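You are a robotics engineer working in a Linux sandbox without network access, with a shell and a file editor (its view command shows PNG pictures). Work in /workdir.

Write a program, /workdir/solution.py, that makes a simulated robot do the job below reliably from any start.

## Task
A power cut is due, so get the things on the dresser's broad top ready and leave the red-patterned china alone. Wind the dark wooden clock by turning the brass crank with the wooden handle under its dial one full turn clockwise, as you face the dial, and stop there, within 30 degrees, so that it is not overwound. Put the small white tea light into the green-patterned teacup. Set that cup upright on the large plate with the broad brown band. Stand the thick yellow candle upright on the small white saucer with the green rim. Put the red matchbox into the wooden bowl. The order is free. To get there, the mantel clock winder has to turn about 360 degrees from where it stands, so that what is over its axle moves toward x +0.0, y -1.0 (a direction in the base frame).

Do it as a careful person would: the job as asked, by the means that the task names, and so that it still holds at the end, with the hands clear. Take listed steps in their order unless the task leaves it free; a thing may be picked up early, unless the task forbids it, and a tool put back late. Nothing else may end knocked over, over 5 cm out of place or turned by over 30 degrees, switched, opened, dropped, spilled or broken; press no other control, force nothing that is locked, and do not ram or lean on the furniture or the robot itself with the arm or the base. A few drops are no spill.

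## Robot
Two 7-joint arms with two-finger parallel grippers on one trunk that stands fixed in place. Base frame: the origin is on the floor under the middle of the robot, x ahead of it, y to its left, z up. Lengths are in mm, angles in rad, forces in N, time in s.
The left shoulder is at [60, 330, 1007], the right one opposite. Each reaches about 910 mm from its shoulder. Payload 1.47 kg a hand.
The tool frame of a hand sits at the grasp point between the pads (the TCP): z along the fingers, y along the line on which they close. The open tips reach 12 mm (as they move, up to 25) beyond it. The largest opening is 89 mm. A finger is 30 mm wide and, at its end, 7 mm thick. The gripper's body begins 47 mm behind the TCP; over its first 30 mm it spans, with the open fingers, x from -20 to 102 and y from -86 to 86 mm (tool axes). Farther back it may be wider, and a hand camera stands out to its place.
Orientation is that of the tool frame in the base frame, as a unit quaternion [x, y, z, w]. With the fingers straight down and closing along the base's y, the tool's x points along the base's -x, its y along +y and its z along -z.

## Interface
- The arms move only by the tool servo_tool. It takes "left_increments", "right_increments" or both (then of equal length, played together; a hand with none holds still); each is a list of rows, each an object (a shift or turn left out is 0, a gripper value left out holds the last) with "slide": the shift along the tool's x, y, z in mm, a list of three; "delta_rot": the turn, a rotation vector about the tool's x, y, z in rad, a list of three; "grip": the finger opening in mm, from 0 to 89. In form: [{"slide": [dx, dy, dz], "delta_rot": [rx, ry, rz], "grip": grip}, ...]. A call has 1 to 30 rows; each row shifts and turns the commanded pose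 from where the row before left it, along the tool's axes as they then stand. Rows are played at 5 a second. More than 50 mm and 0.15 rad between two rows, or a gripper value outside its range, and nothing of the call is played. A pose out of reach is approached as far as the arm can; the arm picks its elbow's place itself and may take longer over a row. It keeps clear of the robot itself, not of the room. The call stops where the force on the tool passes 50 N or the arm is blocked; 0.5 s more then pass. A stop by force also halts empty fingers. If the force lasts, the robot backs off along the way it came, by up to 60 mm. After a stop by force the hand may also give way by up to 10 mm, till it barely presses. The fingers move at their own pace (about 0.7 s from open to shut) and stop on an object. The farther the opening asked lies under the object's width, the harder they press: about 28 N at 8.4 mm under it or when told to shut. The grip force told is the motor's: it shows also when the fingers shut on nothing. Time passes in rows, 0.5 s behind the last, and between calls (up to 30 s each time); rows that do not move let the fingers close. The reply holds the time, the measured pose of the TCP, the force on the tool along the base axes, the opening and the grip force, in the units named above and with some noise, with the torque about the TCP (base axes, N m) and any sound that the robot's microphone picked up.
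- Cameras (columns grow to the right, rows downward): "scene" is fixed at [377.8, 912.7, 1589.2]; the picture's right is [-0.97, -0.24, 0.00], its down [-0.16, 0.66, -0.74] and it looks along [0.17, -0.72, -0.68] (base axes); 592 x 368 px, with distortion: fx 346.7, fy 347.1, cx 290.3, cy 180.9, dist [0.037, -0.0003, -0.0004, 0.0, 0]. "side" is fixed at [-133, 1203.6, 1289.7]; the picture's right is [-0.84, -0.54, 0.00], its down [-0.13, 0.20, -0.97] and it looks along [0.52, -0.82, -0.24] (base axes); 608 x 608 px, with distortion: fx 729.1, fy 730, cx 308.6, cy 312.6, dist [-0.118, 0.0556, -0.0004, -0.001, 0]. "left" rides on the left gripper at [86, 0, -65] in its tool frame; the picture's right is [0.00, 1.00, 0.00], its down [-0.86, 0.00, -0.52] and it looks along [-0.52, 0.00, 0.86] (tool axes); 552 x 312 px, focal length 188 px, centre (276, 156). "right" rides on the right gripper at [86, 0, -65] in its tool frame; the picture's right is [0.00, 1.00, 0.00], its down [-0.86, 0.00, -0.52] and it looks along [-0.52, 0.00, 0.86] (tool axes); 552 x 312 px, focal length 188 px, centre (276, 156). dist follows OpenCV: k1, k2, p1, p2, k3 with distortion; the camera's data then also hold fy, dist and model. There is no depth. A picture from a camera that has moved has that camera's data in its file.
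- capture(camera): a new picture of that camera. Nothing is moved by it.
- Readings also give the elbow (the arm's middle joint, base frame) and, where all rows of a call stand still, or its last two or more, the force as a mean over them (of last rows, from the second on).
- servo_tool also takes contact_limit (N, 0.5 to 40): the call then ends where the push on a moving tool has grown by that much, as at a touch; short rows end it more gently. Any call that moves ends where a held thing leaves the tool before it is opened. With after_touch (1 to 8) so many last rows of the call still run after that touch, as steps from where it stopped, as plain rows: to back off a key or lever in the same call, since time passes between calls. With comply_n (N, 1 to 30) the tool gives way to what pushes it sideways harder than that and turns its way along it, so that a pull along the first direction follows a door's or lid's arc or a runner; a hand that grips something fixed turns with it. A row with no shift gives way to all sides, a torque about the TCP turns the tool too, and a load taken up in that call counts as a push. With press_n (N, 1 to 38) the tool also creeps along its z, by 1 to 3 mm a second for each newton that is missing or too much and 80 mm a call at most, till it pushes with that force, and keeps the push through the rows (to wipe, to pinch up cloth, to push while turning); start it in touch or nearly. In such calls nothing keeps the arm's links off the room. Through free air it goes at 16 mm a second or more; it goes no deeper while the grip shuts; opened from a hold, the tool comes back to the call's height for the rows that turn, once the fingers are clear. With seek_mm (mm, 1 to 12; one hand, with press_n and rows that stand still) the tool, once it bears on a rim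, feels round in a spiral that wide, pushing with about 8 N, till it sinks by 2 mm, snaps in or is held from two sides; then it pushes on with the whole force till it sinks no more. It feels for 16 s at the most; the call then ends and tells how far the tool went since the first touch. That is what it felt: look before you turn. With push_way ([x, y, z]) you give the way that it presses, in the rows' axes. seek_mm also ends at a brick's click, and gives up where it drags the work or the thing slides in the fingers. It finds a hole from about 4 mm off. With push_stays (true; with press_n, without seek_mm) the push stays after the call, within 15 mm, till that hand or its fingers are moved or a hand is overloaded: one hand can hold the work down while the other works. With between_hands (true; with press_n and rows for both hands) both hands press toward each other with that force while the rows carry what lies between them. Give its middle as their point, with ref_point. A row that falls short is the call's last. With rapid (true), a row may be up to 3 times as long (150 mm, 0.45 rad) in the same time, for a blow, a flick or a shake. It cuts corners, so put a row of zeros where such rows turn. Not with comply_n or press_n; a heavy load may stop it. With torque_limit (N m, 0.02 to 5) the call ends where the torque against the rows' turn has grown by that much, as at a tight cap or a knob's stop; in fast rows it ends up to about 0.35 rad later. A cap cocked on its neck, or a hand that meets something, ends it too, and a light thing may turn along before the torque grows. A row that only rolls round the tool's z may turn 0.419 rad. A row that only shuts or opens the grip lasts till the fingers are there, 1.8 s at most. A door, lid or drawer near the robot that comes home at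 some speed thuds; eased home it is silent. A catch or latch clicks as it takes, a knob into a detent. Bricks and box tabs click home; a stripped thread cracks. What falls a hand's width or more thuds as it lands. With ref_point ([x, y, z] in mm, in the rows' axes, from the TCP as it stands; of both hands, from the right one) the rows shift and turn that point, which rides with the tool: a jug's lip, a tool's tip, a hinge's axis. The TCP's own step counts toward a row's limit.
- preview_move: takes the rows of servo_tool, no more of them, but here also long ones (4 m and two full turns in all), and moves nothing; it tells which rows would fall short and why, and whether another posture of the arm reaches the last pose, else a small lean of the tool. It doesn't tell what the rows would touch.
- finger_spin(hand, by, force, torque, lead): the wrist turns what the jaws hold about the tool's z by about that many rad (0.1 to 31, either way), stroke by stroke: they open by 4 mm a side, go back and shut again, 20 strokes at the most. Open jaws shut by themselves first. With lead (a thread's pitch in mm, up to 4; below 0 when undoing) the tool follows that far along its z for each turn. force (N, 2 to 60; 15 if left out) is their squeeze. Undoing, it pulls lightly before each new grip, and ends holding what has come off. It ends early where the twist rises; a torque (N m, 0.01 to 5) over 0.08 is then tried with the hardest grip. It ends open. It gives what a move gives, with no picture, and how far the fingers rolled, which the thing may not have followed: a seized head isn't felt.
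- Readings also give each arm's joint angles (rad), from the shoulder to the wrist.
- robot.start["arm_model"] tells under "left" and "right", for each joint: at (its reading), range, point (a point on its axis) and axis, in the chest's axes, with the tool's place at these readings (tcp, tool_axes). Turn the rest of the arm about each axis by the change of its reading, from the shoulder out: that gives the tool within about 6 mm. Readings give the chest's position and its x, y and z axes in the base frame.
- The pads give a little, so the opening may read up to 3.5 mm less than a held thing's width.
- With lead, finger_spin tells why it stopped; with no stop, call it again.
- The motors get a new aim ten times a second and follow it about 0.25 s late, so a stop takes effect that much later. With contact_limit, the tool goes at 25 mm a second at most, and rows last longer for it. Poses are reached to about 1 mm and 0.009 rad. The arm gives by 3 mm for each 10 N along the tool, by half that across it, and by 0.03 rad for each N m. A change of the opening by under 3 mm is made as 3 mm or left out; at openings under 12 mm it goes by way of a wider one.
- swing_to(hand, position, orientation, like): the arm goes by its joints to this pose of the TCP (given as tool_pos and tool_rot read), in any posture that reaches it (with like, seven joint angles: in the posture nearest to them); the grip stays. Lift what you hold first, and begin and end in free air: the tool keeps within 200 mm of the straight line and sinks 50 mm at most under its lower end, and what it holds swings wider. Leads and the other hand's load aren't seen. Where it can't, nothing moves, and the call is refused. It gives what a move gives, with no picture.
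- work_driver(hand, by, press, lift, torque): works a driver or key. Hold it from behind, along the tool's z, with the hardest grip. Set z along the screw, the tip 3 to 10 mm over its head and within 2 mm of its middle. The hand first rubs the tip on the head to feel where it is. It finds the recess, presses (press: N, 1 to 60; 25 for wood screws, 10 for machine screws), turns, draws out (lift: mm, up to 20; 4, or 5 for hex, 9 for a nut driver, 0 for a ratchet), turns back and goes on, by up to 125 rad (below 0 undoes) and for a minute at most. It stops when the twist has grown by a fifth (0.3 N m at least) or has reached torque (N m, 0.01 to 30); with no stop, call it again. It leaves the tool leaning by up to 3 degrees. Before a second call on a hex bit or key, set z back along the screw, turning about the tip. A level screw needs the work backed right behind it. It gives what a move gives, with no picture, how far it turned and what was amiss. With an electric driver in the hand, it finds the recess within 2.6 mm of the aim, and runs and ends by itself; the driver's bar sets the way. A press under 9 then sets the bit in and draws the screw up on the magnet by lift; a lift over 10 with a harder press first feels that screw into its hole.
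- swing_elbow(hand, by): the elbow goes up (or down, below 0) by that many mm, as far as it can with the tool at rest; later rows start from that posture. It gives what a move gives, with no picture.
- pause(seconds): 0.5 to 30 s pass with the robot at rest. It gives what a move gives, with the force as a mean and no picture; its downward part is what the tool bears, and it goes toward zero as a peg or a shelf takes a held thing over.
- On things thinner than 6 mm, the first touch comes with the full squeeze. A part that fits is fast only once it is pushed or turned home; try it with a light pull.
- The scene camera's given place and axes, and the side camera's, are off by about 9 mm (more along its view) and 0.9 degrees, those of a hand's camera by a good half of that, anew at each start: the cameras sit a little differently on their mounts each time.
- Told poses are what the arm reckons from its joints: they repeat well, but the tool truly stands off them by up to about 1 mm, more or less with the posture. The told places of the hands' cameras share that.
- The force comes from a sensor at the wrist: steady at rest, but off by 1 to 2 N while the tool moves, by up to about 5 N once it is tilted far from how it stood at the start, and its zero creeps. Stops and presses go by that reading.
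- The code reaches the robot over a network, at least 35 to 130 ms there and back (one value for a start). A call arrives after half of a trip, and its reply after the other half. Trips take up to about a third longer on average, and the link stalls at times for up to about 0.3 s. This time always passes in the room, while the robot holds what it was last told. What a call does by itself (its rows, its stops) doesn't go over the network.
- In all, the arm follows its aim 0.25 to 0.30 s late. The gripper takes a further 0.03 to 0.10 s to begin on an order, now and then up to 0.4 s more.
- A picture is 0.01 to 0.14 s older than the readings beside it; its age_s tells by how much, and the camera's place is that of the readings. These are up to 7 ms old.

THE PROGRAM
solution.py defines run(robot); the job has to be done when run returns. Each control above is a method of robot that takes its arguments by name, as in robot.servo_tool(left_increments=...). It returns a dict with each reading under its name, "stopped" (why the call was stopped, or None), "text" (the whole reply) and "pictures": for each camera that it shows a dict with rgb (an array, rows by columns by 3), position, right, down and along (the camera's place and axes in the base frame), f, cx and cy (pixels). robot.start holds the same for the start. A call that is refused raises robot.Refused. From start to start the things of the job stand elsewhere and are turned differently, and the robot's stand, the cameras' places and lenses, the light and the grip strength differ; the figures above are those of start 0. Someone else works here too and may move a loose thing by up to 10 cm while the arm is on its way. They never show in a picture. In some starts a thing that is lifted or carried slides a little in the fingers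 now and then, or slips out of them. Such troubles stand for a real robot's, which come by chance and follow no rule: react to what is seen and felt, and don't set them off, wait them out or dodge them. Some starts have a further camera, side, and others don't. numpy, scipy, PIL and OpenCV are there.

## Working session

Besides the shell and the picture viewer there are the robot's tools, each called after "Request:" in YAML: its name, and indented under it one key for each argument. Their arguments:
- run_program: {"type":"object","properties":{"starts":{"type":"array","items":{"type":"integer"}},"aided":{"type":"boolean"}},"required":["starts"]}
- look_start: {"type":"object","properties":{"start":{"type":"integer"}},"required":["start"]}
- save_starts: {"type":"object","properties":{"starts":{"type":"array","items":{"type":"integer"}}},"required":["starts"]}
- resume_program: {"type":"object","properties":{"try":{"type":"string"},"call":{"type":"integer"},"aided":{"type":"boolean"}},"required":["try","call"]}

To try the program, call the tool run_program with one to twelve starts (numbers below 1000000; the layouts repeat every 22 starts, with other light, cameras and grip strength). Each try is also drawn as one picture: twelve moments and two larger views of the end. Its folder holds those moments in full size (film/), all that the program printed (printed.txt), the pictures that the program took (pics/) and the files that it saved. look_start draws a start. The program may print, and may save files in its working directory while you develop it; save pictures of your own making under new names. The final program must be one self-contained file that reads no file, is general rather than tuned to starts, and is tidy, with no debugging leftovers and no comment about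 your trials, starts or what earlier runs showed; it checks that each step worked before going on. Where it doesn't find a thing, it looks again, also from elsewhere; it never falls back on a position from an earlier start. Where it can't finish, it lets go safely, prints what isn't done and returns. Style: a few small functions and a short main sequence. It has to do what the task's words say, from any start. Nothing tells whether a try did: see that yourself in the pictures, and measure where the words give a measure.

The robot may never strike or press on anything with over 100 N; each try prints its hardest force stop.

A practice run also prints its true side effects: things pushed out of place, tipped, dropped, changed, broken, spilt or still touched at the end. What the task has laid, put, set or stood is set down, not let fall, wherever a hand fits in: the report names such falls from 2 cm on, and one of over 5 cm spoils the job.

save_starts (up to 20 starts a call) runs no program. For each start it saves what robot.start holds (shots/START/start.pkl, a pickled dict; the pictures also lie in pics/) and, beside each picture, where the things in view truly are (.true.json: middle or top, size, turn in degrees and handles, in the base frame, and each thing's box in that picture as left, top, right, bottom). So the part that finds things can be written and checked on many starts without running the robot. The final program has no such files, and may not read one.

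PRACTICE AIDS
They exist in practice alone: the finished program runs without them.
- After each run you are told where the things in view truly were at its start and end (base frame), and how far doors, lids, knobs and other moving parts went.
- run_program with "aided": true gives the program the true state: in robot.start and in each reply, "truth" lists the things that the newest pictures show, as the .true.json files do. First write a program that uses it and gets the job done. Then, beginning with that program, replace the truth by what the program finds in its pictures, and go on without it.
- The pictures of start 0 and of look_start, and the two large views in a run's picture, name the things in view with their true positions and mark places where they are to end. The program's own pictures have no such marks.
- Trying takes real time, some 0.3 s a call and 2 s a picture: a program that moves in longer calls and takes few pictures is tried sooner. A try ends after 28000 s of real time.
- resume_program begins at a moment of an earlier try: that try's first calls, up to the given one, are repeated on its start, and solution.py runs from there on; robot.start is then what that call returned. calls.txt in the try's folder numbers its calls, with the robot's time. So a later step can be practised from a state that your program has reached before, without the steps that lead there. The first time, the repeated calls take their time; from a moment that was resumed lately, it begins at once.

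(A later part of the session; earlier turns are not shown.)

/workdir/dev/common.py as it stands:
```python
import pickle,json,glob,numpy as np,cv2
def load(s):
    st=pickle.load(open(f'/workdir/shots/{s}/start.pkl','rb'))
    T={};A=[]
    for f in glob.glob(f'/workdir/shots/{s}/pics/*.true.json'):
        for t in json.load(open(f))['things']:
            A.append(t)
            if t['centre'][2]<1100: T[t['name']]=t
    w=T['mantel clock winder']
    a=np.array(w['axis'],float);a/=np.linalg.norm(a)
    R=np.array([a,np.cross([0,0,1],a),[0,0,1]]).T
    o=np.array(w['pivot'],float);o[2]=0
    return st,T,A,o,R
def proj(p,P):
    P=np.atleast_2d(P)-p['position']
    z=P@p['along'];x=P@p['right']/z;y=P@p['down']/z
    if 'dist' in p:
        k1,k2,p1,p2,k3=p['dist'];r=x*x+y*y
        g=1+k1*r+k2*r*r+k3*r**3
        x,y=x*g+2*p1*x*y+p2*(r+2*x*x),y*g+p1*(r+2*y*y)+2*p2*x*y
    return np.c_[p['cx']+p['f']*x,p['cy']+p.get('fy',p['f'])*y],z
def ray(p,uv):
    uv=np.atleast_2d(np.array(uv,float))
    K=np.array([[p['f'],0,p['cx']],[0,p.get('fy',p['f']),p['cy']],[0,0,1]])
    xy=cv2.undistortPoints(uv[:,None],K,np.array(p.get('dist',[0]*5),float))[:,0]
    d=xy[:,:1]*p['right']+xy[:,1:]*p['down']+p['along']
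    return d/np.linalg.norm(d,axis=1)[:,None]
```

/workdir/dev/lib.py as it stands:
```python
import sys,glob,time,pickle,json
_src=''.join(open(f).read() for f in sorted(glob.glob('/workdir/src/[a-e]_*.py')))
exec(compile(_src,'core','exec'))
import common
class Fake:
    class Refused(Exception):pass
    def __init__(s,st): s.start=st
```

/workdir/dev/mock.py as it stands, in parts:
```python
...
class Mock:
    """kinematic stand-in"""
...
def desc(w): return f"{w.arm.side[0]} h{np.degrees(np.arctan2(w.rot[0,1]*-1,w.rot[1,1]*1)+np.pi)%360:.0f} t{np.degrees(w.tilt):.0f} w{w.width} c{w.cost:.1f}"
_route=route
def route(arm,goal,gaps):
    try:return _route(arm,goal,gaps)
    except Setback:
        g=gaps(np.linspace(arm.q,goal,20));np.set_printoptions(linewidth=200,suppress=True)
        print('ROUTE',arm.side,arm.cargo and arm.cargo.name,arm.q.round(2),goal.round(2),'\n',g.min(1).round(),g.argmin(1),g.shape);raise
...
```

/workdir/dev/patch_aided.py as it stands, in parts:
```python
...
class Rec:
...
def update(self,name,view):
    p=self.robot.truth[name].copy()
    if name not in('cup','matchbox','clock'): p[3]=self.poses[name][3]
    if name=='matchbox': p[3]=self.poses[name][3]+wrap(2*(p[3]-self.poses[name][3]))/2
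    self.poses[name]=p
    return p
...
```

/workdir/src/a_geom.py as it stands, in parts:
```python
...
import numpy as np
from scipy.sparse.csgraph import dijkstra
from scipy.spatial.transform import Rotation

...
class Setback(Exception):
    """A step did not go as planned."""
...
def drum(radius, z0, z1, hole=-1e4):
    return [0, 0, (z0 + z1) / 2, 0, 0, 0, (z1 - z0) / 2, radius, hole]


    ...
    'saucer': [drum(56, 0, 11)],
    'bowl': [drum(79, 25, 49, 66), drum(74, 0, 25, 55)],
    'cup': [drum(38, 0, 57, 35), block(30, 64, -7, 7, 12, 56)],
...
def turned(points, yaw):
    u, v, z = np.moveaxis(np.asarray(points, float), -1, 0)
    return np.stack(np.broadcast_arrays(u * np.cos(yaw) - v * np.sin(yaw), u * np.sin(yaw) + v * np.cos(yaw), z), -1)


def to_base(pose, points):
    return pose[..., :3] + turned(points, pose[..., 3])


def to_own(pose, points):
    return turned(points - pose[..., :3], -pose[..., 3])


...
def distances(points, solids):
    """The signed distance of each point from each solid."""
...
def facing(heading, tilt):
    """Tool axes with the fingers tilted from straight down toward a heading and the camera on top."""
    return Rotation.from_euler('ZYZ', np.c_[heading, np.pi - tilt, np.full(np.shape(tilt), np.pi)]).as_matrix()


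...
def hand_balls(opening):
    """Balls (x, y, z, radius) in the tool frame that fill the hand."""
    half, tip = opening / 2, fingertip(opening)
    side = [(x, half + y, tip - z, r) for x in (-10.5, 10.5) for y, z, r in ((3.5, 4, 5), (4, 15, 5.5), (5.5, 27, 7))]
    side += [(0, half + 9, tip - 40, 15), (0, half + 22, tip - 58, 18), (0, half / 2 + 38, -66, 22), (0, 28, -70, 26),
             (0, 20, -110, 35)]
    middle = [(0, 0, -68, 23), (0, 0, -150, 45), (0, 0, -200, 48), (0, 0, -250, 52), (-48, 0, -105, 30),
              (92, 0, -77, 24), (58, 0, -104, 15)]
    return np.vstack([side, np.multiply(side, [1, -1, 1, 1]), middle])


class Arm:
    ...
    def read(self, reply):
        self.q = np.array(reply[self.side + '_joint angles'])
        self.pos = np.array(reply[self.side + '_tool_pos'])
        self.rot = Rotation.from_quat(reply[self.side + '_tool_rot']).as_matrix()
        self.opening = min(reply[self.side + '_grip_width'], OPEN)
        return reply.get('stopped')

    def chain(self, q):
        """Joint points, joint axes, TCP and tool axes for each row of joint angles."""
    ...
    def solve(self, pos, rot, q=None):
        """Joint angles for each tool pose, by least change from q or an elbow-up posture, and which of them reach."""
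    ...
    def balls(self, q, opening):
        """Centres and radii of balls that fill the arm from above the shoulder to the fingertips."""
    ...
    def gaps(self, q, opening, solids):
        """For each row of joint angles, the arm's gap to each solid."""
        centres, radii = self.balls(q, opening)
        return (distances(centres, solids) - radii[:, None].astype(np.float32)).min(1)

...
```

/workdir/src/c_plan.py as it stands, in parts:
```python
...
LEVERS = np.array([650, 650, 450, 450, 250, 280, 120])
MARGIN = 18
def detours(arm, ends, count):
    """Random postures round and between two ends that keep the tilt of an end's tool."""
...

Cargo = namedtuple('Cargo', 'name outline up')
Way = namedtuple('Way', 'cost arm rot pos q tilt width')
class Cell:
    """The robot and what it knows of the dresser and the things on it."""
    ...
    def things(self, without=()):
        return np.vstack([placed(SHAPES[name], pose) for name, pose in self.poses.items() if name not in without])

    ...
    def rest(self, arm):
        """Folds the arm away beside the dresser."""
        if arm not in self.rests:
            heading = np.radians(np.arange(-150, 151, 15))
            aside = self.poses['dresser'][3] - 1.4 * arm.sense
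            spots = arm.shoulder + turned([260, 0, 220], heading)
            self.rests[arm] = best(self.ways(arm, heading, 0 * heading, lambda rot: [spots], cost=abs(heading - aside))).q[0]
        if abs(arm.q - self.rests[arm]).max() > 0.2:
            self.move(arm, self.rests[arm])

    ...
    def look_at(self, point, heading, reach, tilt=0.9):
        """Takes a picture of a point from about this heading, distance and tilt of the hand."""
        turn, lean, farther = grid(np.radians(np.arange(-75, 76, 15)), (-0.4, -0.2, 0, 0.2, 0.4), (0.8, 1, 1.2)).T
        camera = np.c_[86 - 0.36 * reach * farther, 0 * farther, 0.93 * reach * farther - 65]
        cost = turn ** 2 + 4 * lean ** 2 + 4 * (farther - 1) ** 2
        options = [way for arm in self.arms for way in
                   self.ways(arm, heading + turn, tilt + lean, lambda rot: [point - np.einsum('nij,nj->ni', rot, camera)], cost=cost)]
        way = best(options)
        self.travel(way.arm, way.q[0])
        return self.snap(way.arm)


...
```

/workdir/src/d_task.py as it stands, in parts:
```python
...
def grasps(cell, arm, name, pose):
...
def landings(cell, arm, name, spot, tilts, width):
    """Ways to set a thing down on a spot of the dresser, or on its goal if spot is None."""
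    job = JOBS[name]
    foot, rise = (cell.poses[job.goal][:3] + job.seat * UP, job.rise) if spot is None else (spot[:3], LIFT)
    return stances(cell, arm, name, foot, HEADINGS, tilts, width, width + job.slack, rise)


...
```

```bash
cd /workdir/src; python - <<'E'
s=open('c_plan.py').read()
a=s.index("def route(");b=s.index("Cargo = namedtuple")
s=s[:a]+'''def apart(q, other):
    return np.linalg.norm((q - other) * LEVERS, axis=-1)


def route(arm, goal, gaps):
    """The postures that lead to goal with all gaps kept open. Short detours are tried first, and low ones for a load."""
    def clear(start, end):
        room = gaps(np.linspace(start, end, int(apart(start, end) / 14) + 3))
        return (room >= np.minimum(MARGIN, np.minimum(room[0], room[-1])) - 2).all()

    def link(tree, node):
        nearest = sorted(tree[1:], key=lambda path: apart(path[-1], node))[:2]
        return next((path + [node] for path in tree[:1] + nearest if clear(path[-1], node)), None)

    if clear(arm.q, goal):
        return [goal]
    trees = [[[arm.q]], [[goal]]]
    for _ in range(6):
        nodes = detours(arm, np.array([arm.q, goal]), 250)
        nodes = nodes[gaps(nodes).min(1) > 0.7 * MARGIN]
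        cost = apart(nodes, arm.q) + apart(nodes, goal) + 5 * bool(arm.cargo) * arm.chain(nodes)[2][:, 2]
        for node in nodes[np.argsort(cost)]:
            there, back = links = [link(tree, node) for tree in trees]
            if there and back:
                return there[1:] + back[-2::-1]
            for tree, path in zip(trees, links):
                tree += [path] if path else []
    raise Setback(f'no clear way for the {arm.side} arm')


'''+s[b:]
s=s.replace("""            aside = self.poses['dresser'][3] - 1.4 * arm.sense
            spots = arm.shoulder + turned([260, 0, 220], heading)
""","""            spots = arm.shoulder + turned([230, 0, 230], heading)
""").replace("cost=abs(heading - aside))","cost=abs(heading + 1.05 * arm.sense))").replace("np.arange(-150, 151, 15))\n            spots","np.arange(-75, 76, 15))\n            spots")
open('c_plan.py','w').write(s)
s=open('a_geom.py').read()
s=s.replace("from scipy.sparse.csgraph import dijkstra\n","")
a=s.index("    side = [(x, half");b=s.index("    middle = [(0, 0, -68")
s=s[:a]+'''    finger = [(10.5, 3.5, 4, 5), (10.5, 4, 15, 5.5), (9.5, 5.5, 27, 7), (7, 10, 43, 10.5), (6, 24, 60, 12)]
    side = [(sign * x, half + y, tip - z, r) for x, y, z, r in finger for sign in (-1, 1)]
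    side += [(0, half / 2 + 42, -66, 21), (0, 28, -70, 26), (0, 20, -110, 35)]
'''+s[b:]
s=s.replace("[drum(79, 25, 49, 66), drum(74, 0, 25, 55)]","[drum(79, 25, 49, 68), drum(74, 0, 25, 55)]")
open('a_geom.py','w').write(s)
E
cd ../dev; export OMP_NUM_THREADS=1; (python mock.py 0 1 2 3 4 5 6 7 8 9 10 > /tmp/m1.txt 2>&1 & python mock.py 11 12 13 14 15 16 17 18 19 20 21 > /tmp/m2.txt 2>&1; wait); cat /tmp/m1.txt /tmp/m2.txt
```

```text
ROUTE right candle [ 0.28  0.05 -0.06  2.04 -0.13  0.67  0.31] [0.79 0.62 0.   1.22 0.   0.92 0.  ] 
 [24. 26. 27. 27. 17. 17. 18. 13. -6.  1. -1. -4. -0.  5. 20. 20. 19.  6.  8. 13.] [49 49 98 98 65 65 65 64 64 63 63 64 63 63 65 65 65 62 62 62] (20, 100)
0 13 43 l l l | tea l h345 t0 w38 c1.0 (2) | cup l h0 t0 w75 c0.2 (2) | candle FAIL no clear way for the right arm | matchbox FAIL the matchbox cannot be brought to the bowl | crank l h340 t72 w0 c1.4
ROUTE right candle [-0.53 -0.3   0.    2.26  0.    1.17 -0.01] [ 0.12  0.27 -0.02  1.6   0.01  1.27  0.1 ] 
 [24. 27. 27. 27. 27. 27. 27. 27. 27. 27. 27. 27. 27. 27. 27. 27. 13.  6.  7. 13.] [48 48 96 96 96 96 96 96 96 96 96 96 96 96 96 65 61 61 61 61] (20, 98)
1 20 42 l l l | tea r h15 t15 w38 c2.9 (2) | cup r h0 t38 w75 c1.3 (4) | candle FAIL no clear way for the right arm | matchbox FAIL the matchbox cannot be brought to the bowl | crank l h325 t79 w0 c0.9
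2 15 61 l l l | tea r h0 t7 w38 c1.6 (2) | cup r h345 t0 w75 c0.2 (2) | can r h15 t0 w60 c0.4 (10) | mat r h210 t15 w37 c1.4 (5) | crank l h315 t65 w0 c0.9
ROUTE right candle [-0.41  0.53  0.14  1.24 -0.07  1.37 -1.06] [ 0.3   0.12  0.03  1.8  -0.    1.23 -0.19] 
 [24. 25. 18. 11. 12. 13.  1.  1. -6. -4. -1. -0.  1.  5. 17. 17. 11.  8.  8. 13.] [49 49 65 65 65 65 63 63 64 64 64 63 63 63 65 65 62 62 62 62] (20, 100)
3 18 52 l l r | tea r h45 t0 w38 c1.0 (3) | cup r h15 t0 w75 c0.2 (3) | candle FAIL no clear way for the right arm | matchbox FAIL the matchbox cannot be brought to the bowl | crank r h20 t72 w0 c1.6
ROUTE right candle [-0.27  0.23 -0.05  1.76 -0.06  0.9   0.24] [ 0.27  0.31 -0.    1.62 -0.    0.95  0.01] 
 [24. 24. 17. 12. 18. 21. 16. 12. 12. 14. 18. 25. 27. 27. 22. 19. 14. 10.  9. 13.] [48 48  3  3  3 64 64 64 64 64 64 64 96 96 65 65 61 61 61 61] (20, 98)
4 24 58 l l r | tea r h30 t0 w38 c1.1 (2) | cup r h15 t45 w75 c1.9 (10) | candle FAIL no clear way for the right arm | matchbox FAIL the matchbox cannot be brought to the bowl | crank r h0 t72 w0 c0.7
5 14 57 l l l | tea r h0 t0 w38 c1.1 (2) | cup r h345 t0 w75 c0.2 (2) | can r h330 t0 w60 c0.2 (11) | mat r h309 t22 w60 c1.7 (3) | crank l h315 t65 w0 c1.0
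ROUTE left candle [ 0.42  0.74  0.04  1.18  0.04  0.57 -0.11] [-0.19  0.12  0.09  2.08  0.19  0.3  -0.27] 
 [22. 21. 25. 27. 27. 17. 19. 20. -1. -1. -5. -3. -1.  1.  4. 21. 20.  6.  7. 13.] [25  3  3 96 96 64 64 64 62 62 63 63 62 62 62 64 61 61 61 61] (20, 98)
6 15 38 l l l | tea l h45 t7 w38 c2.0 (2) | cup l h15 t15 w75 c0.4 (2) | candle FAIL no clear way for the left arm | matchbox FAIL the matchbox cannot be brought to the bowl | crank l h0 t72 w0 c0.7
7 12 57 l l l | tea r h30 t0 w38 c1.0 (2) | cup r h285 t53 w75 c3.0 (2) | can r h330 t0 w60 c0.3 (3) | mat r h246 t22 w37 c1.8 (3) | crank l h315 t65 w0 c1.0
ROUTE right candle [ 0.12 -0.1   0.02  2.11  0.02  1.01 -0.14] [ 0.42  0.44  0.02  1.39  0.01  1.18 -0.09] 
 [10. 18. 25. 26. 21. 18. 18. 19. 20. 21. 21. 21. 21. 21. 12.  4.  5.  6.  7. 13.] [97 97 97 64 64 64 64 64 64 64 64 64 64 64 61 61 61 61 61 61] (20, 98)
8 9 41 l l r | tea r h60 t0 w38 c1.2 (2) | cup r h15 t7 w75 c0.3 (3) | candle FAIL no clear way for the right arm | matchbox FAIL the matchbox cannot be brought to the bowl | crank r h10 t65 w0 c1.4
9 10 51 l l r | tea r h45 t0 w38 c1.1 (2) | cup r h30 t38 w75 c1.5 (7) | can r h345 t0 w60 c0.2 (3) | matchbox FAIL the matchbox cannot be brought to the bowl | crank r h20 t58 w0 c1.8
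ROUTE right candle [-1.11 -0.43 -0.01  2.38 -0.01  1.2   0.19] [ 0.03 -0.14 -0.    2.09 -0.    1.19  0.02] 
 [24. 14.  4. 17. 11. 12. 12.  3.  0.  5. -3.  1. -0. 15. 15. 15. 21. 10.  9. 13.] [48  3  3  3 64 64 64 62 62 62 63 62 62 64 64 64 65 61 61 61] (20, 98)
10 19 39 l l l | tea r h15 t0 w38 c1.0 (2) | cup r h345 t0 w75 c0.2 (3) | candle FAIL no clear way for the right arm | matchbox FAIL the matchbox cannot be brought to the bowl | crank l h335 t72 w0 c1.0
ROUTE right cup [ 0.43  0.35  0.32  2.04  0.14 -0.15 -0.26] [ 0.37  0.84 -0.08  1.2  -0.05  0.19  0.13] 
 [12.  7.  6.  9. 18. 22. 27. 26. 26. 26. 16. 15. 15. 15. 14. 13. 13. 13. 12. 11.] [61 13 13 61 61 64 96 96 96 96 62 62 62  5  5  5  5  5  5  5] (20, 98)
ROUTE right candle [ 0.36  0.18 -0.39  2.07 -0.71  0.18  0.92] [ 1.14  0.33 -0.44  1.84 -0.65  0.36  1.05] 
 [ 6.  4.  6.  9. 10. 10. 14. 27. 27. 27. 27. 27. 27. 27. 27. 25.  9.  2. -1. -2.] [ 3  3  3 67 67 67 67 49 98 98 98 98 98 98 98 66 63 63 64 64] (20, 100)
11 28 46 l l r | tea l h330 t0 w38 c1.0 (2) | cup FAIL no clear way for the right arm | candle FAIL no clear way for the right arm | matchbox FAIL the matchbox cannot be brought to the bowl | crank l h320 t72 w0 c3.5
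12 17 54 l l r | tea r h120 t0 w38 c1.4 (2) | cup r h15 t0 w75 c0.2 (5) | can r h0 t0 w60 c0.1 (11) | matchbox FAIL the matchbox cannot be brought to the bowl | crank r h20 t58 w0 c1.9
13 10 64 l l l | tea r h75 t0 w38 c1.7 (2) | cup r h345 t0 w75 c0.2 (3) | can r h315 t0 w60 c0.4 (11) | mat r h329 t22 w60 c2.4 (3) | crank l h315 t65 w0 c0.9
ROUTE right candle [ 0.23  0.   -0.03  1.99 -0.03  1.02  0.21] [ 0.59  0.57 -0.01  1.19 -0.    1.25  0.06] 
 [24. 27. 27. 27. 27. 27. 27. 27. 27. 27. 27. 27. 27. 27. 27. 13.  5.  6.  7. 13.] [48 48 96 96 96 96 96 96 96 96 96 96 96 96 65 61 61 61 61 61] (20, 98)
14 19 42 l l r | tea l h255 t0 w38 c3.0 (2) | cup r h30 t53 w75 c2.9 (5) | candle FAIL no clear way for the right arm | matchbox FAIL the matchbox cannot be brought to the bowl | crank FAIL out of reach
ROUTE right candle [ 0.02  0.06 -0.    1.88  0.    1.19  0.02] [ 0.66  0.45 -0.02  1.33  0.01  1.36  0.12] 
 [24. 25. 27. 17. 12. 13. 14.  7.  2. -1. -1. -0. -1.  0. 14. 17. 15.  8.  8. 13.] [48 48 48 64 64 64 64 62 62 62 62 62 62 62 62 64 61 61 61 61] (20, 98)
15 15 63 l l r | tea l h300 t0 w38 c1.2 (2) | cup r h45 t0 w75 c0.4 (4) | candle FAIL no clear way for the right arm | mat r h329 t38 w60 c2.3 (1) RELAY | mat l h15 t30 w60 c2.6 (3) | crank FAIL out of reach
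16 15 44 l l l | tea l h0 t0 w38 c1.1 (2) | cup l h345 t22 w75 c0.6 (3) | can l h315 t15 w60 c0.3 (5) | matchbox FAIL the matchbox cannot be brought to the bowl | crank l h340 t58 w0 c1.8
17 7 51 l l l | tea r h240 t0 w38 c1.4 (2) | cup r h330 t0 w75 c0.2 (3) | can r h285 t0 w60 c0.4 (3) | mat r h334 t30 w37 c3.0 (2) | crank l h325 t72 w0 c0.4
18 10 49 l l l | tea r h30 t0 w38 c1.0 (3) | cup r h315 t38 w75 c1.7 (6) | can r h285 t0 w60 c0.2 (5) | matchbox FAIL the matchbox cannot be brought to the bowl | crank l h325 t79 w0 c0.8
19 17 51 r r r | tea r h315 t0 w38 c1.0 (2) | cup r h240 t7 w75 c0.5 (6) RELAY | cup r h330 t45 w75 c2.6 (2) | candle FAIL the candle cannot be brought to the saucer | matchbox FAIL the matchbox cannot be brought to the bowl | crank r h270 t72 w0 c0.6
ROUTE right candle [-1.27 -0.48  0.03  2.41  0.01  1.21 -0.46] [-0.23 -0.41  0.01  2.34  0.01  1.21 -0.22] 
 [24. 24. 17.  8.  9.  9. 10.  0. -1.  4.  2.  1.  1.  2. 13. 13. 14. 10.  9. 13.] [48 48 64 64 64 64 64 62 62 62 62 62 62 62 64 64 64 61 61 61] (20, 98)
20 14 60 l l l | tea r h75 t0 w38 c1.3 (4) | cup r h330 t0 w75 c0.2 (4) | candle FAIL no clear way for the right arm | mat r h282 t22 w37 c1.8 (1) RELAY | mat r h330 t38 w37 c2.8 (2) | crank l h325 t72 w0 c0.4
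ROUTE right candle [-1.4  -0.61  0.02  2.5   0.01  1.25 -0.6 ] [-0.32 -0.28  0.    2.23  0.    1.2  -0.06] 
 [24. 25. 26. 27. 27. 27. 15. 13. 14. 15. 12.  6.  2.  8. 16. 16. 16.  8.  9. 13.] [48 48 48 96 96 96 64 64 64 64 62 62 62 62 64 64 64 61 61 61] (20, 98)
21 11 37 l l l | tea r h345 t0 w38 c1.1 (2) | cup r h330 t0 w75 c0.2 (3) | candle FAIL no clear way for the right arm | matchbox FAIL the matchbox cannot be brought to the bowl | crank l h325 t72 w0 c0.4
```

```bash
cd /workdir/dev; cat > t3.py <<'E'
from mock import *
np.set_printoptions(linewidth=220,suppress=True)
def setup(n):
    m=Mock(n);rec=Rec(m);cell=Cell(rec)
    del cell.poses['clutter'];cell.poses.update({k:v for k,v in rec.truth.items() if k!='crank'})
    for a in cell.arms: cell.rest(a)
    return cell
if __name__=='__main__':
  for n in map(int,sys.argv[1:]):
    cell=setup(n);d=cell.poses['dresser']
    print(n,'bowl',to_own(d,cell.poses['bowl'][:3]).round(),'box',to_own(d,cell.poses['matchbox'][:3]).round(),round(np.degrees(cell.poses['matchbox'][3]-d[3])%180),'shoulders',[to_own(d,a.shoulder)[:2].round() for a in cell.arms])
    for a in cell.arms:
        print('  pick',[desc(w) for w in sorted(grasps(cell,a,'matchbox',cell.poses['matchbox']),key=lambda w:w.cost)[:6]])
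        print('  drop',[desc(w) for w in sorted(landings(cell,a,'matchbox',None,np.radians(np.r_[0:61:7.5]),37),key=lambda w:w.cost)[:6]])
E
python t3.py 0 1 3 4 6 8 9 10 11 12 14 16 18 19 21
```

```text
0 bowl [384. -95.   0.] box [ 363. -377.    0.] 25 shoulders [array([-432.,   95.]), array([-433., -565.])]
  pick []
  drop []
  pick []
  drop []
1 bowl [325. 108.   0.] box [ 245. -333.    0.] 135 shoulders [array([-729.,  -10.]), array([-269., -484.])]
  pick []
  drop []
  pick ['r h1 t7 w60 c0.3', 'r h1 t15 w60 c0.4', 'r h271 t7 w37 c0.5', 'r h271 t15 w37 c0.6', 'r h271 t22 w37 c0.7', 'r h1 t22 w60 c0.7']
  drop []
3 bowl [355.  44.   0.] box [ 287. -422.    0.] 151 shoulders [array([-448.,  371.]), array([-435., -289.])]
  pick []
  drop []
  pick []
  drop []
4 bowl [390.  34.   0.] box [  59. -367.    0.] 128 shoulders [array([-433.,  392.]), array([-439., -268.])]
  pick []
  drop []
  pick ['r h308 t15 w37 c0.6', 'r h308 t22 w37 c0.6', 'r h128 t0 w37 c0.7', 'r h308 t30 w37 c0.8', 'r h128 t7 w37 c1.0', 'r h38 t0 w60 c1.0']
  drop []
6 bowl [291.  90.   0.] box [ 301. -283.    0.] 76 shoulders [array([-533., -108.]), array([-540., -768.])]
  pick ['l h347 t45 w60 c1.4', 'l h347 t53 w60 c1.9']
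  drop []
  pick []
  drop []
8 bowl [328.  49.   0.] box [ 356. -422.    0.] 90 shoulders [array([-435.,  284.]), array([-433., -376.])]
  pick []
  drop ['l h15 t38 w37 c2.5', 'l h0 t30 w37 c2.5', 'l h0 t38 w37 c2.6']
  pick []
  drop []
9 bowl [293.  74.   0.] box [ 287. -415.    0.] 87 shoulders [array([-427.,  391.]), array([-436., -269.])]
  pick []
  drop ['l h0 t30 w37 c1.9', 'l h0 t38 w37 c2.3', 'l h15 t38 w37 c2.3']
  pick []
  drop ['r h30 t30 w37 c1.9', 'r h15 t30 w37 c1.9', 'r h30 t38 w37 c2.1', 'r h15 t38 w37 c2.1', 'r h45 t38 w37 c2.2', 'r h0 t38 w37 c2.3']
10 bowl [434.  52.   0.] box [ 372. -252.    0.] 114 shoulders [array([-683.,  125.]), array([-213., -338.])]
  pick []
  drop []
  pick ['r h339 t38 w60 c1.0', 'r h339 t45 w60 c1.3', 'r h339 t53 w60 c1.9', 'r h339 t60 w60 c2.6', 'r h249 t60 w37 c3.0']
  drop []
11 bowl [390. 138.   0.] box [ 160. -397.    0.] 176 shoulders [array([-429.,  171.]), array([-430., -489.])]
  pick ['l h356 t45 w37 c1.7', 'l h356 t53 w37 c1.9', 'l h356 t60 w37 c2.3', 'l h266 t60 w60 c2.4']
  drop []
  pick ['r h86 t0 w60 c0.5', 'r h356 t15 w37 c0.6', 'r h356 t22 w37 c0.6', 'r h356 t7 w37 c0.6', 'r h356 t30 w37 c0.7', 'r h266 t15 w60 c0.7']
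  drop []
12 bowl [377.  36.   0.] box [ 331. -400.    0.] 58 shoulders [array([-431.,  277.]), array([-430., -383.])]
  pick []
  drop []
  pick ['r h328 t45 w60 c2.0', 'r h328 t38 w60 c2.2', 'r h328 t53 w60 c2.4']
  drop []
14 bowl [425.  98.   0.] box [  73. -490.    0.] 84 shoulders [array([-427.,  160.]), array([-417., -500.])]
  pick ['l h353 t60 w60 c2.9', 'l h353 t53 w60 c3.0']
  drop []
  pick ['r h263 t0 w37 c0.9', 'r h83 t15 w37 c1.1', 'r h83 t22 w37 c1.2', 'r h83 t30 w37 c1.4', 'r h83 t38 w37 c1.8', 'r h83 t45 w37 c2.1']
  drop []
16 bowl [435. -74.   0.] box [ 190. -450.    0.] 147 shoulders [array([-434.,   92.]), array([-436., -568.])]
  pick ['l h327 t38 w37 c1.5', 'l h327 t45 w37 c1.8', 'l h327 t53 w37 c3.0']
  drop []
  pick ['r h327 t38 w37 c1.3', 'r h327 t30 w37 c1.6', 'r h327 t45 w37 c1.8', 'r h327 t53 w37 c3.1']
  drop []
18 bowl [419. 129.   0.] box [ 331. -395.    0.] 167 shoulders [array([-691.,  117.]), array([-217., -343.])]
  pick []
  drop []
  pick []
  drop []
19 bowl [405. 179.   0.] box [ 133. -266.    0.] 28 shoulders [array([-821., -206.]), array([-161., -200.])]
  pick []
  drop []
  pick ['r h207 t0 w60 c0.3', 'r h297 t0 w37 c0.4', 'r h27 t0 w60 c0.6', 'r h27 t7 w60 c0.6', 'r h27 t15 w60 c0.7', 'r h117 t0 w37 c0.7']
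  drop []
21 bowl [344. -59.   0.] box [ 414. -402.    0.] 134 shoulders [array([-686.,  135.]), array([-208., -320.])]
  pick []
  drop []
  pick []
  drop ['r h315 t30 w37 c1.8', 'r h345 t38 w37 c2.1', 'r h330 t38 w37 c2.1', 'r h315 t38 w37 c2.2', 'r h300 t38 w37 c2.2', 'r h285 t38 w37 c2.3']
```

```bash
cd /workdir/dev; cat >> lib.py <<'E'
CLOCK_IN_DRESSER={0:(45,330),1:(45,334.5),2:(45,382.5),3:(13,280),4:(132,280),5:(45,396),6:(45,340),7:(45,314.5),8:(102,280),9:(45,340),10:(45,368),11:(45,355),12:(45,247),13:(45,357),14:(81,280),15:(10,280),16:(85,280),17:(91,280),18:(45,342),19:(45,346),20:(45,243),21:(95,280)}
def true_dresser(n,clock):
    u,v=CLOCK_IN_DRESSER[n%22];return np.r_[to_base(clock,[-u,-v,0]),clock[3]]
E
sed -i 's/^    for a in cell.arms: cell.rest(a)$/    cell.poses["dresser"]=true_dresser(n,cell.poses["clock"])\n&/' t3.py
sed -i "s/^    del cell.poses\['clutter'\];cell.poses.update({k:v for k,v in rec.truth.items() if k!='crank'})$/&;cell.poses['dresser']=true_dresser(n,cell.poses['clock'])/" mock.py
cat > t4.py <<'E'
from t3 import *
n=int(sys.argv[1]);cell=setup(n);arm=cell.arms[int(sys.argv[2])];hd=np.radians(float(sys.argv[3]))
names=[k for k,p in cell.poses.items() if k!='matchbox' for _ in SHAPES[k]]
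sol=cell.things(['matchbox'])
for tilt in np.radians([30,37,45,52,60]):
  for off in (-25,0,25):
    out=[]
    rot=facing(np.array([hd]),np.array([tilt]))
    for dz in (0,12,50,65):
        h=3+10*np.cos(tilt)+15*np.sin(tilt)
        pos=cell.poses['bowl'][:3]+turned([off,0,4+h+dz],hd)-14*rot[:,:,2]
        q,ok=arm.solve(pos,rot);c,r=arm.balls(q,49);D=distances(c,sol)[0]-r[:,None]
        g=D.min(0);g[0]=99;i=np.argsort(g)[:2]
        out.append(f"{'ok' if ok[0] else 'NO'} "+' '.join(f"{names[j][:4]}{j}/b{D[:,j].argmin()}:{g[j]:.0f}".ljust(15) for j in i))
    print(round(np.degrees(tilt)),str(off).rjust(3),' | '.join(out))
print(np.c_[np.arange(len(hand_balls(49)))+8,hand_balls(49)].round()[[0,2,4,6,8,10,11,12,-7,-6,-5,-4,-3,-2,-1]])
E
python t4.py 16 0 -10;python t4.py 0 0 -13
```

```text
30 -25 NO dres1/b8:-120   cup15/b4:-27    | NO dres1/b8:-112   cup15/b4:-20    | NO dres1/b8:-88    cup15/b4:5      | NO dres1/b8:-80    bowl20/b39:9   
30   0 NO dres1/b8:-157   cup15/b4:-34    | NO dres1/b9:-149   cup15/b4:-34    | NO dres1/b9:-125   cup15/b4:-18    | NO dres1/b9:-114   cup15/b4:-8    
30  25 NO dres1/b9:-187   cup15/b4:-33    | NO dres1/b9:-176   cup15/b4:-34    | NO dres1/b9:-142   cup15/b4:-26    | NO dres1/b9:-133   cup15/b4:-19   
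37 -25 NO bowl19/b34:-9   bowl20/b28:-3   | NO bowl20/b15:-7   bowl19/b34:-6   | NO bowl20/b24:-13  bowl19/b15:-11  | NO dres5/b36:-15   bowl19/b21:-3  
37   0 NO dres1/b8:-129   cup15/b4:-34    | NO dres1/b8:-120   cup15/b4:-34    | NO dres1/b8:-95    cup15/b4:-14    | NO dres1/b8:-86    cup15/b4:-4    
37  25 NO dres1/b8:-167   cup15/b4:-33    | NO dres1/b8:-158   cup15/b4:-34    | NO dres1/b8:-133   cup15/b4:-32    | NO dres1/b8:-125   cup15/b4:-26   
45 -25 ok bowl19/b14:-7   bowl20/b25:-1   | ok bowl19/b14:-3   bowl20/b23:7    | ok dres5/b36:-7    bowl19/b23:26   | ok dres5/b36:-11   bowl19/b21:36  
45   0 NO bowl20/b34:-18  bowl19/b19:-17  | NO bowl19/b34:-22  bowl20/b34:-17  | NO bowl19/b34:-18  bowl20/b28:-17  | NO dres5/b36:-13   bowl19/b23:19  
45  25 NO dres1/b8:-139   sauc18/b4:-34   | NO dres1/b8:-129   cup15/b4:-34    | NO dres1/b8:-101   cup15/b4:-33    | NO dres1/b8:-91    cup15/b4:-27   
52 -25 ok bowl19/b27:-9   bowl20/b12:-3   | ok bowl19/b27:-6   bowl20/b23:6    | ok dres5/b39:17    bowl19/b23:25   | ok dres5/b39:2     bowl19/b8:36   
52   0 ok bowl19/b29:-8   bowl20/b14:7    | ok bowl19/b29:3    bowl20/b12:18   | ok dres5/b36:-1    bowl19/b14:36   | NO dres5/b36:-6    bowl19/b21:39  
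52  25 NO dres1/b8:-112   sauc18/b4:-41   | NO dres1/b8:-103   sauc18/b4:-34   | NO dres1/b8:-75    cup15/b4:-34    | NO dres1/b8:-69    cup15/b4:-33   
60 -25 ok cup14/b4:-24    cup15/b4:-11    | ok cup14/b4:-13    bowl19/b14:-10  | ok dres5/b39:20    bowl19/b25:23   | ok dres5/b39:5     bowl19/b10:36  
60   0 ok cup14/b4:-17    cup15/b4:-17    | ok cup14/b4:-7     cup15/b4:-7     | ok dres5/b39:20    cup14/b4:28     | ok dres5/b39:5     dres6/b39:41   
60  25 NO cup15/b4:-34    bowl20/b19:-32  | NO cup15/b4:-33    bowl20/b19:-27  | NO bowl19/b32:-17  cup15/b4:-9     | NO bowl19/b29:-7   cup15/b4:2     
[[   8.  -10.   28.   19.    5.]
 [  10.  -10.   28.    8.    6.]
 [  12.  -10.   30.   -4.    7.]
 [  14.   -7.   34.  -20.   10.]
 [  16.   -6.   48.  -37.   12.]
 [  18.    0.   54.  -66.   21.]
 [  19.    0.   28.  -70.   26.]
 [  20.    0.   20. -110.   35.]
 [  34.    0.    0.  -68.   23.]
 [  35.    0.    0. -150.   45.]
 [  36.    0.    0. -200.   48.]
 [  37.    0.    0. -250.   52.]
 [  38.  -48.    0. -105.   30.]
 [  39.   92.    0.  -77.   24.]
 [  40.   58.    0. -104.   15.]]
30 -25 ok bowl19/b14:-2   bowl20/b23:3    | ok dres5/b36:2     bowl19/b14:5    | ok dres5/b35:-10   bowl19/b21:25   | NO dres5/b35:-5    bowl19/b21:16  
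30   0 NO bowl20/b34:-27  bowl19/b32:-24  | NO bowl19/b19:-28  bowl20/b34:-23  | NO dres5/b36:-6    bowl19/b25:7    | NO dres5/b36:-5    bowl19/b25:-2  
30  25 NO dres1/b8:-126   bowl19/b36:-5   | NO dres1/b8:-117   bowl19/b36:-5   | NO dres1/b8:-94    bowl19/b35:-4   | NO dres1/b8:-85    bowl19/b35:-2  
37 -25 ok bowl19/b14:-4   bowl20/b12:1    | ok bowl19/b14:1    bowl20/b23:7    | ok dres5/b35:8     bowl19/b8:25    | ok dres5/b35:-1    bowl19/b8:35   
37   0 ok bowl19/b16:3    bowl20/b12:14   | ok dres5/b36:8     bowl19/b16:14   | ok dres5/b36:-7    bowl19/b8:37    | NO dres5/b35:-14   dres6/b36:40   
37  25 NO bowl19/b20:-32  bowl20/b32:-29  | NO bowl20/b19:-29  bowl19/b20:-26  | NO dres5/b36:-9    bowl19/b27:26   | NO dres5/b36:-8    bowl19/b21:34  
45 -25 ok bowl19/b27:-7   bowl20/b25:-1   | ok bowl19/b27:-3   bowl20/b10:7    | ok dres5/b39:16    bowl19/b10:26   | ok dres5/b39:1     bowl19/b21:36  
45   0 ok bowl19/b29:-3   bowl20/b14:11   | ok bowl19/b29:8    bowl20/b25:19   | ok dres5/b35:16    bowl19/b8:37    | ok dres5/b39:1     dres6/b39:37   
45  25 ok bowl19/b38:-1   bowl20/b9:5     | ok bowl19/b38:10   bowl20/b9:13    | ok dres5/b36:-5    bowl19/b21:31   | ok dres5/b36:-9    dres6/b39:37   
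52 -25 ok bowl19/b27:-9   bowl20/b25:-3   | ok bowl19/b27:-6   bowl20/b23:6    | ok dres5/b39:17    bowl19/b23:25   | ok dres5/b39:2     bowl19/b21:36  
52   0 ok bowl19/b16:-8   bowl20/b27:7    | ok bowl19/b16:3    bowl20/b12:18   | ok dres5/b39:17    bowl19/b27:36   | ok dres5/b39:2     dres6/b39:38   
52  25 ok bowl19/b38:-8   bowl20/b22:6    | ok bowl19/b38:0    bowl20/b21:14   | ok dres5/b39:17    bowl19/b21:30   | ok dres5/b39:2     dres6/b39:38   
60 -25 ok cup14/b4:-23    cup15/b4:-15    | ok cup14/b4:-12    bowl19/b27:-10  | ok dres5/b39:20    bowl19/b12:23   | ok dres5/b39:5     bowl19/b23:36  
60   0 ok cup14/b4:-25    cup15/b4:-16    | ok cup14/b4:-13    cup15/b4:-6     | ok dres5/b39:20    cup14/b4:25     | ok dres5/b39:5     cup14/b4:40    
60  25 ok cup14/b4:-13    cup15/b4:-9     | ok bowl19/b38:-6   cup14/b4:-4     | ok bowl19/b38:20   dres5/b39:20    | ok dres5/b39:5     bowl19/b38:33  
[[   8.  -10.   28.   19.    5.]
 [  10.  -10.   28.    8.    6.]
 [  12.  -10.   30.   -4.    7.]
 [  14.   -7.   34.  -20.   10.]
 [  16.   -6.   48.  -37.   12.]
 [  18.    0.   54.  -66.   21.]
 [  19.    0.   28.  -70.   26.]
 [  20.    0.   20. -110.   35.]
 [  34.    0.    0.  -68.   23.]
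 [  35.    0.    0. -150.   45.]
 [  36.    0.    0. -200.   48.]
 [  37.    0.    0. -250.   52.]
 [  38.  -48.    0. -105.   30.]
 [  39.   92.    0.  -77.   24.]
 [  40.   58.    0. -104.   15.]]
```

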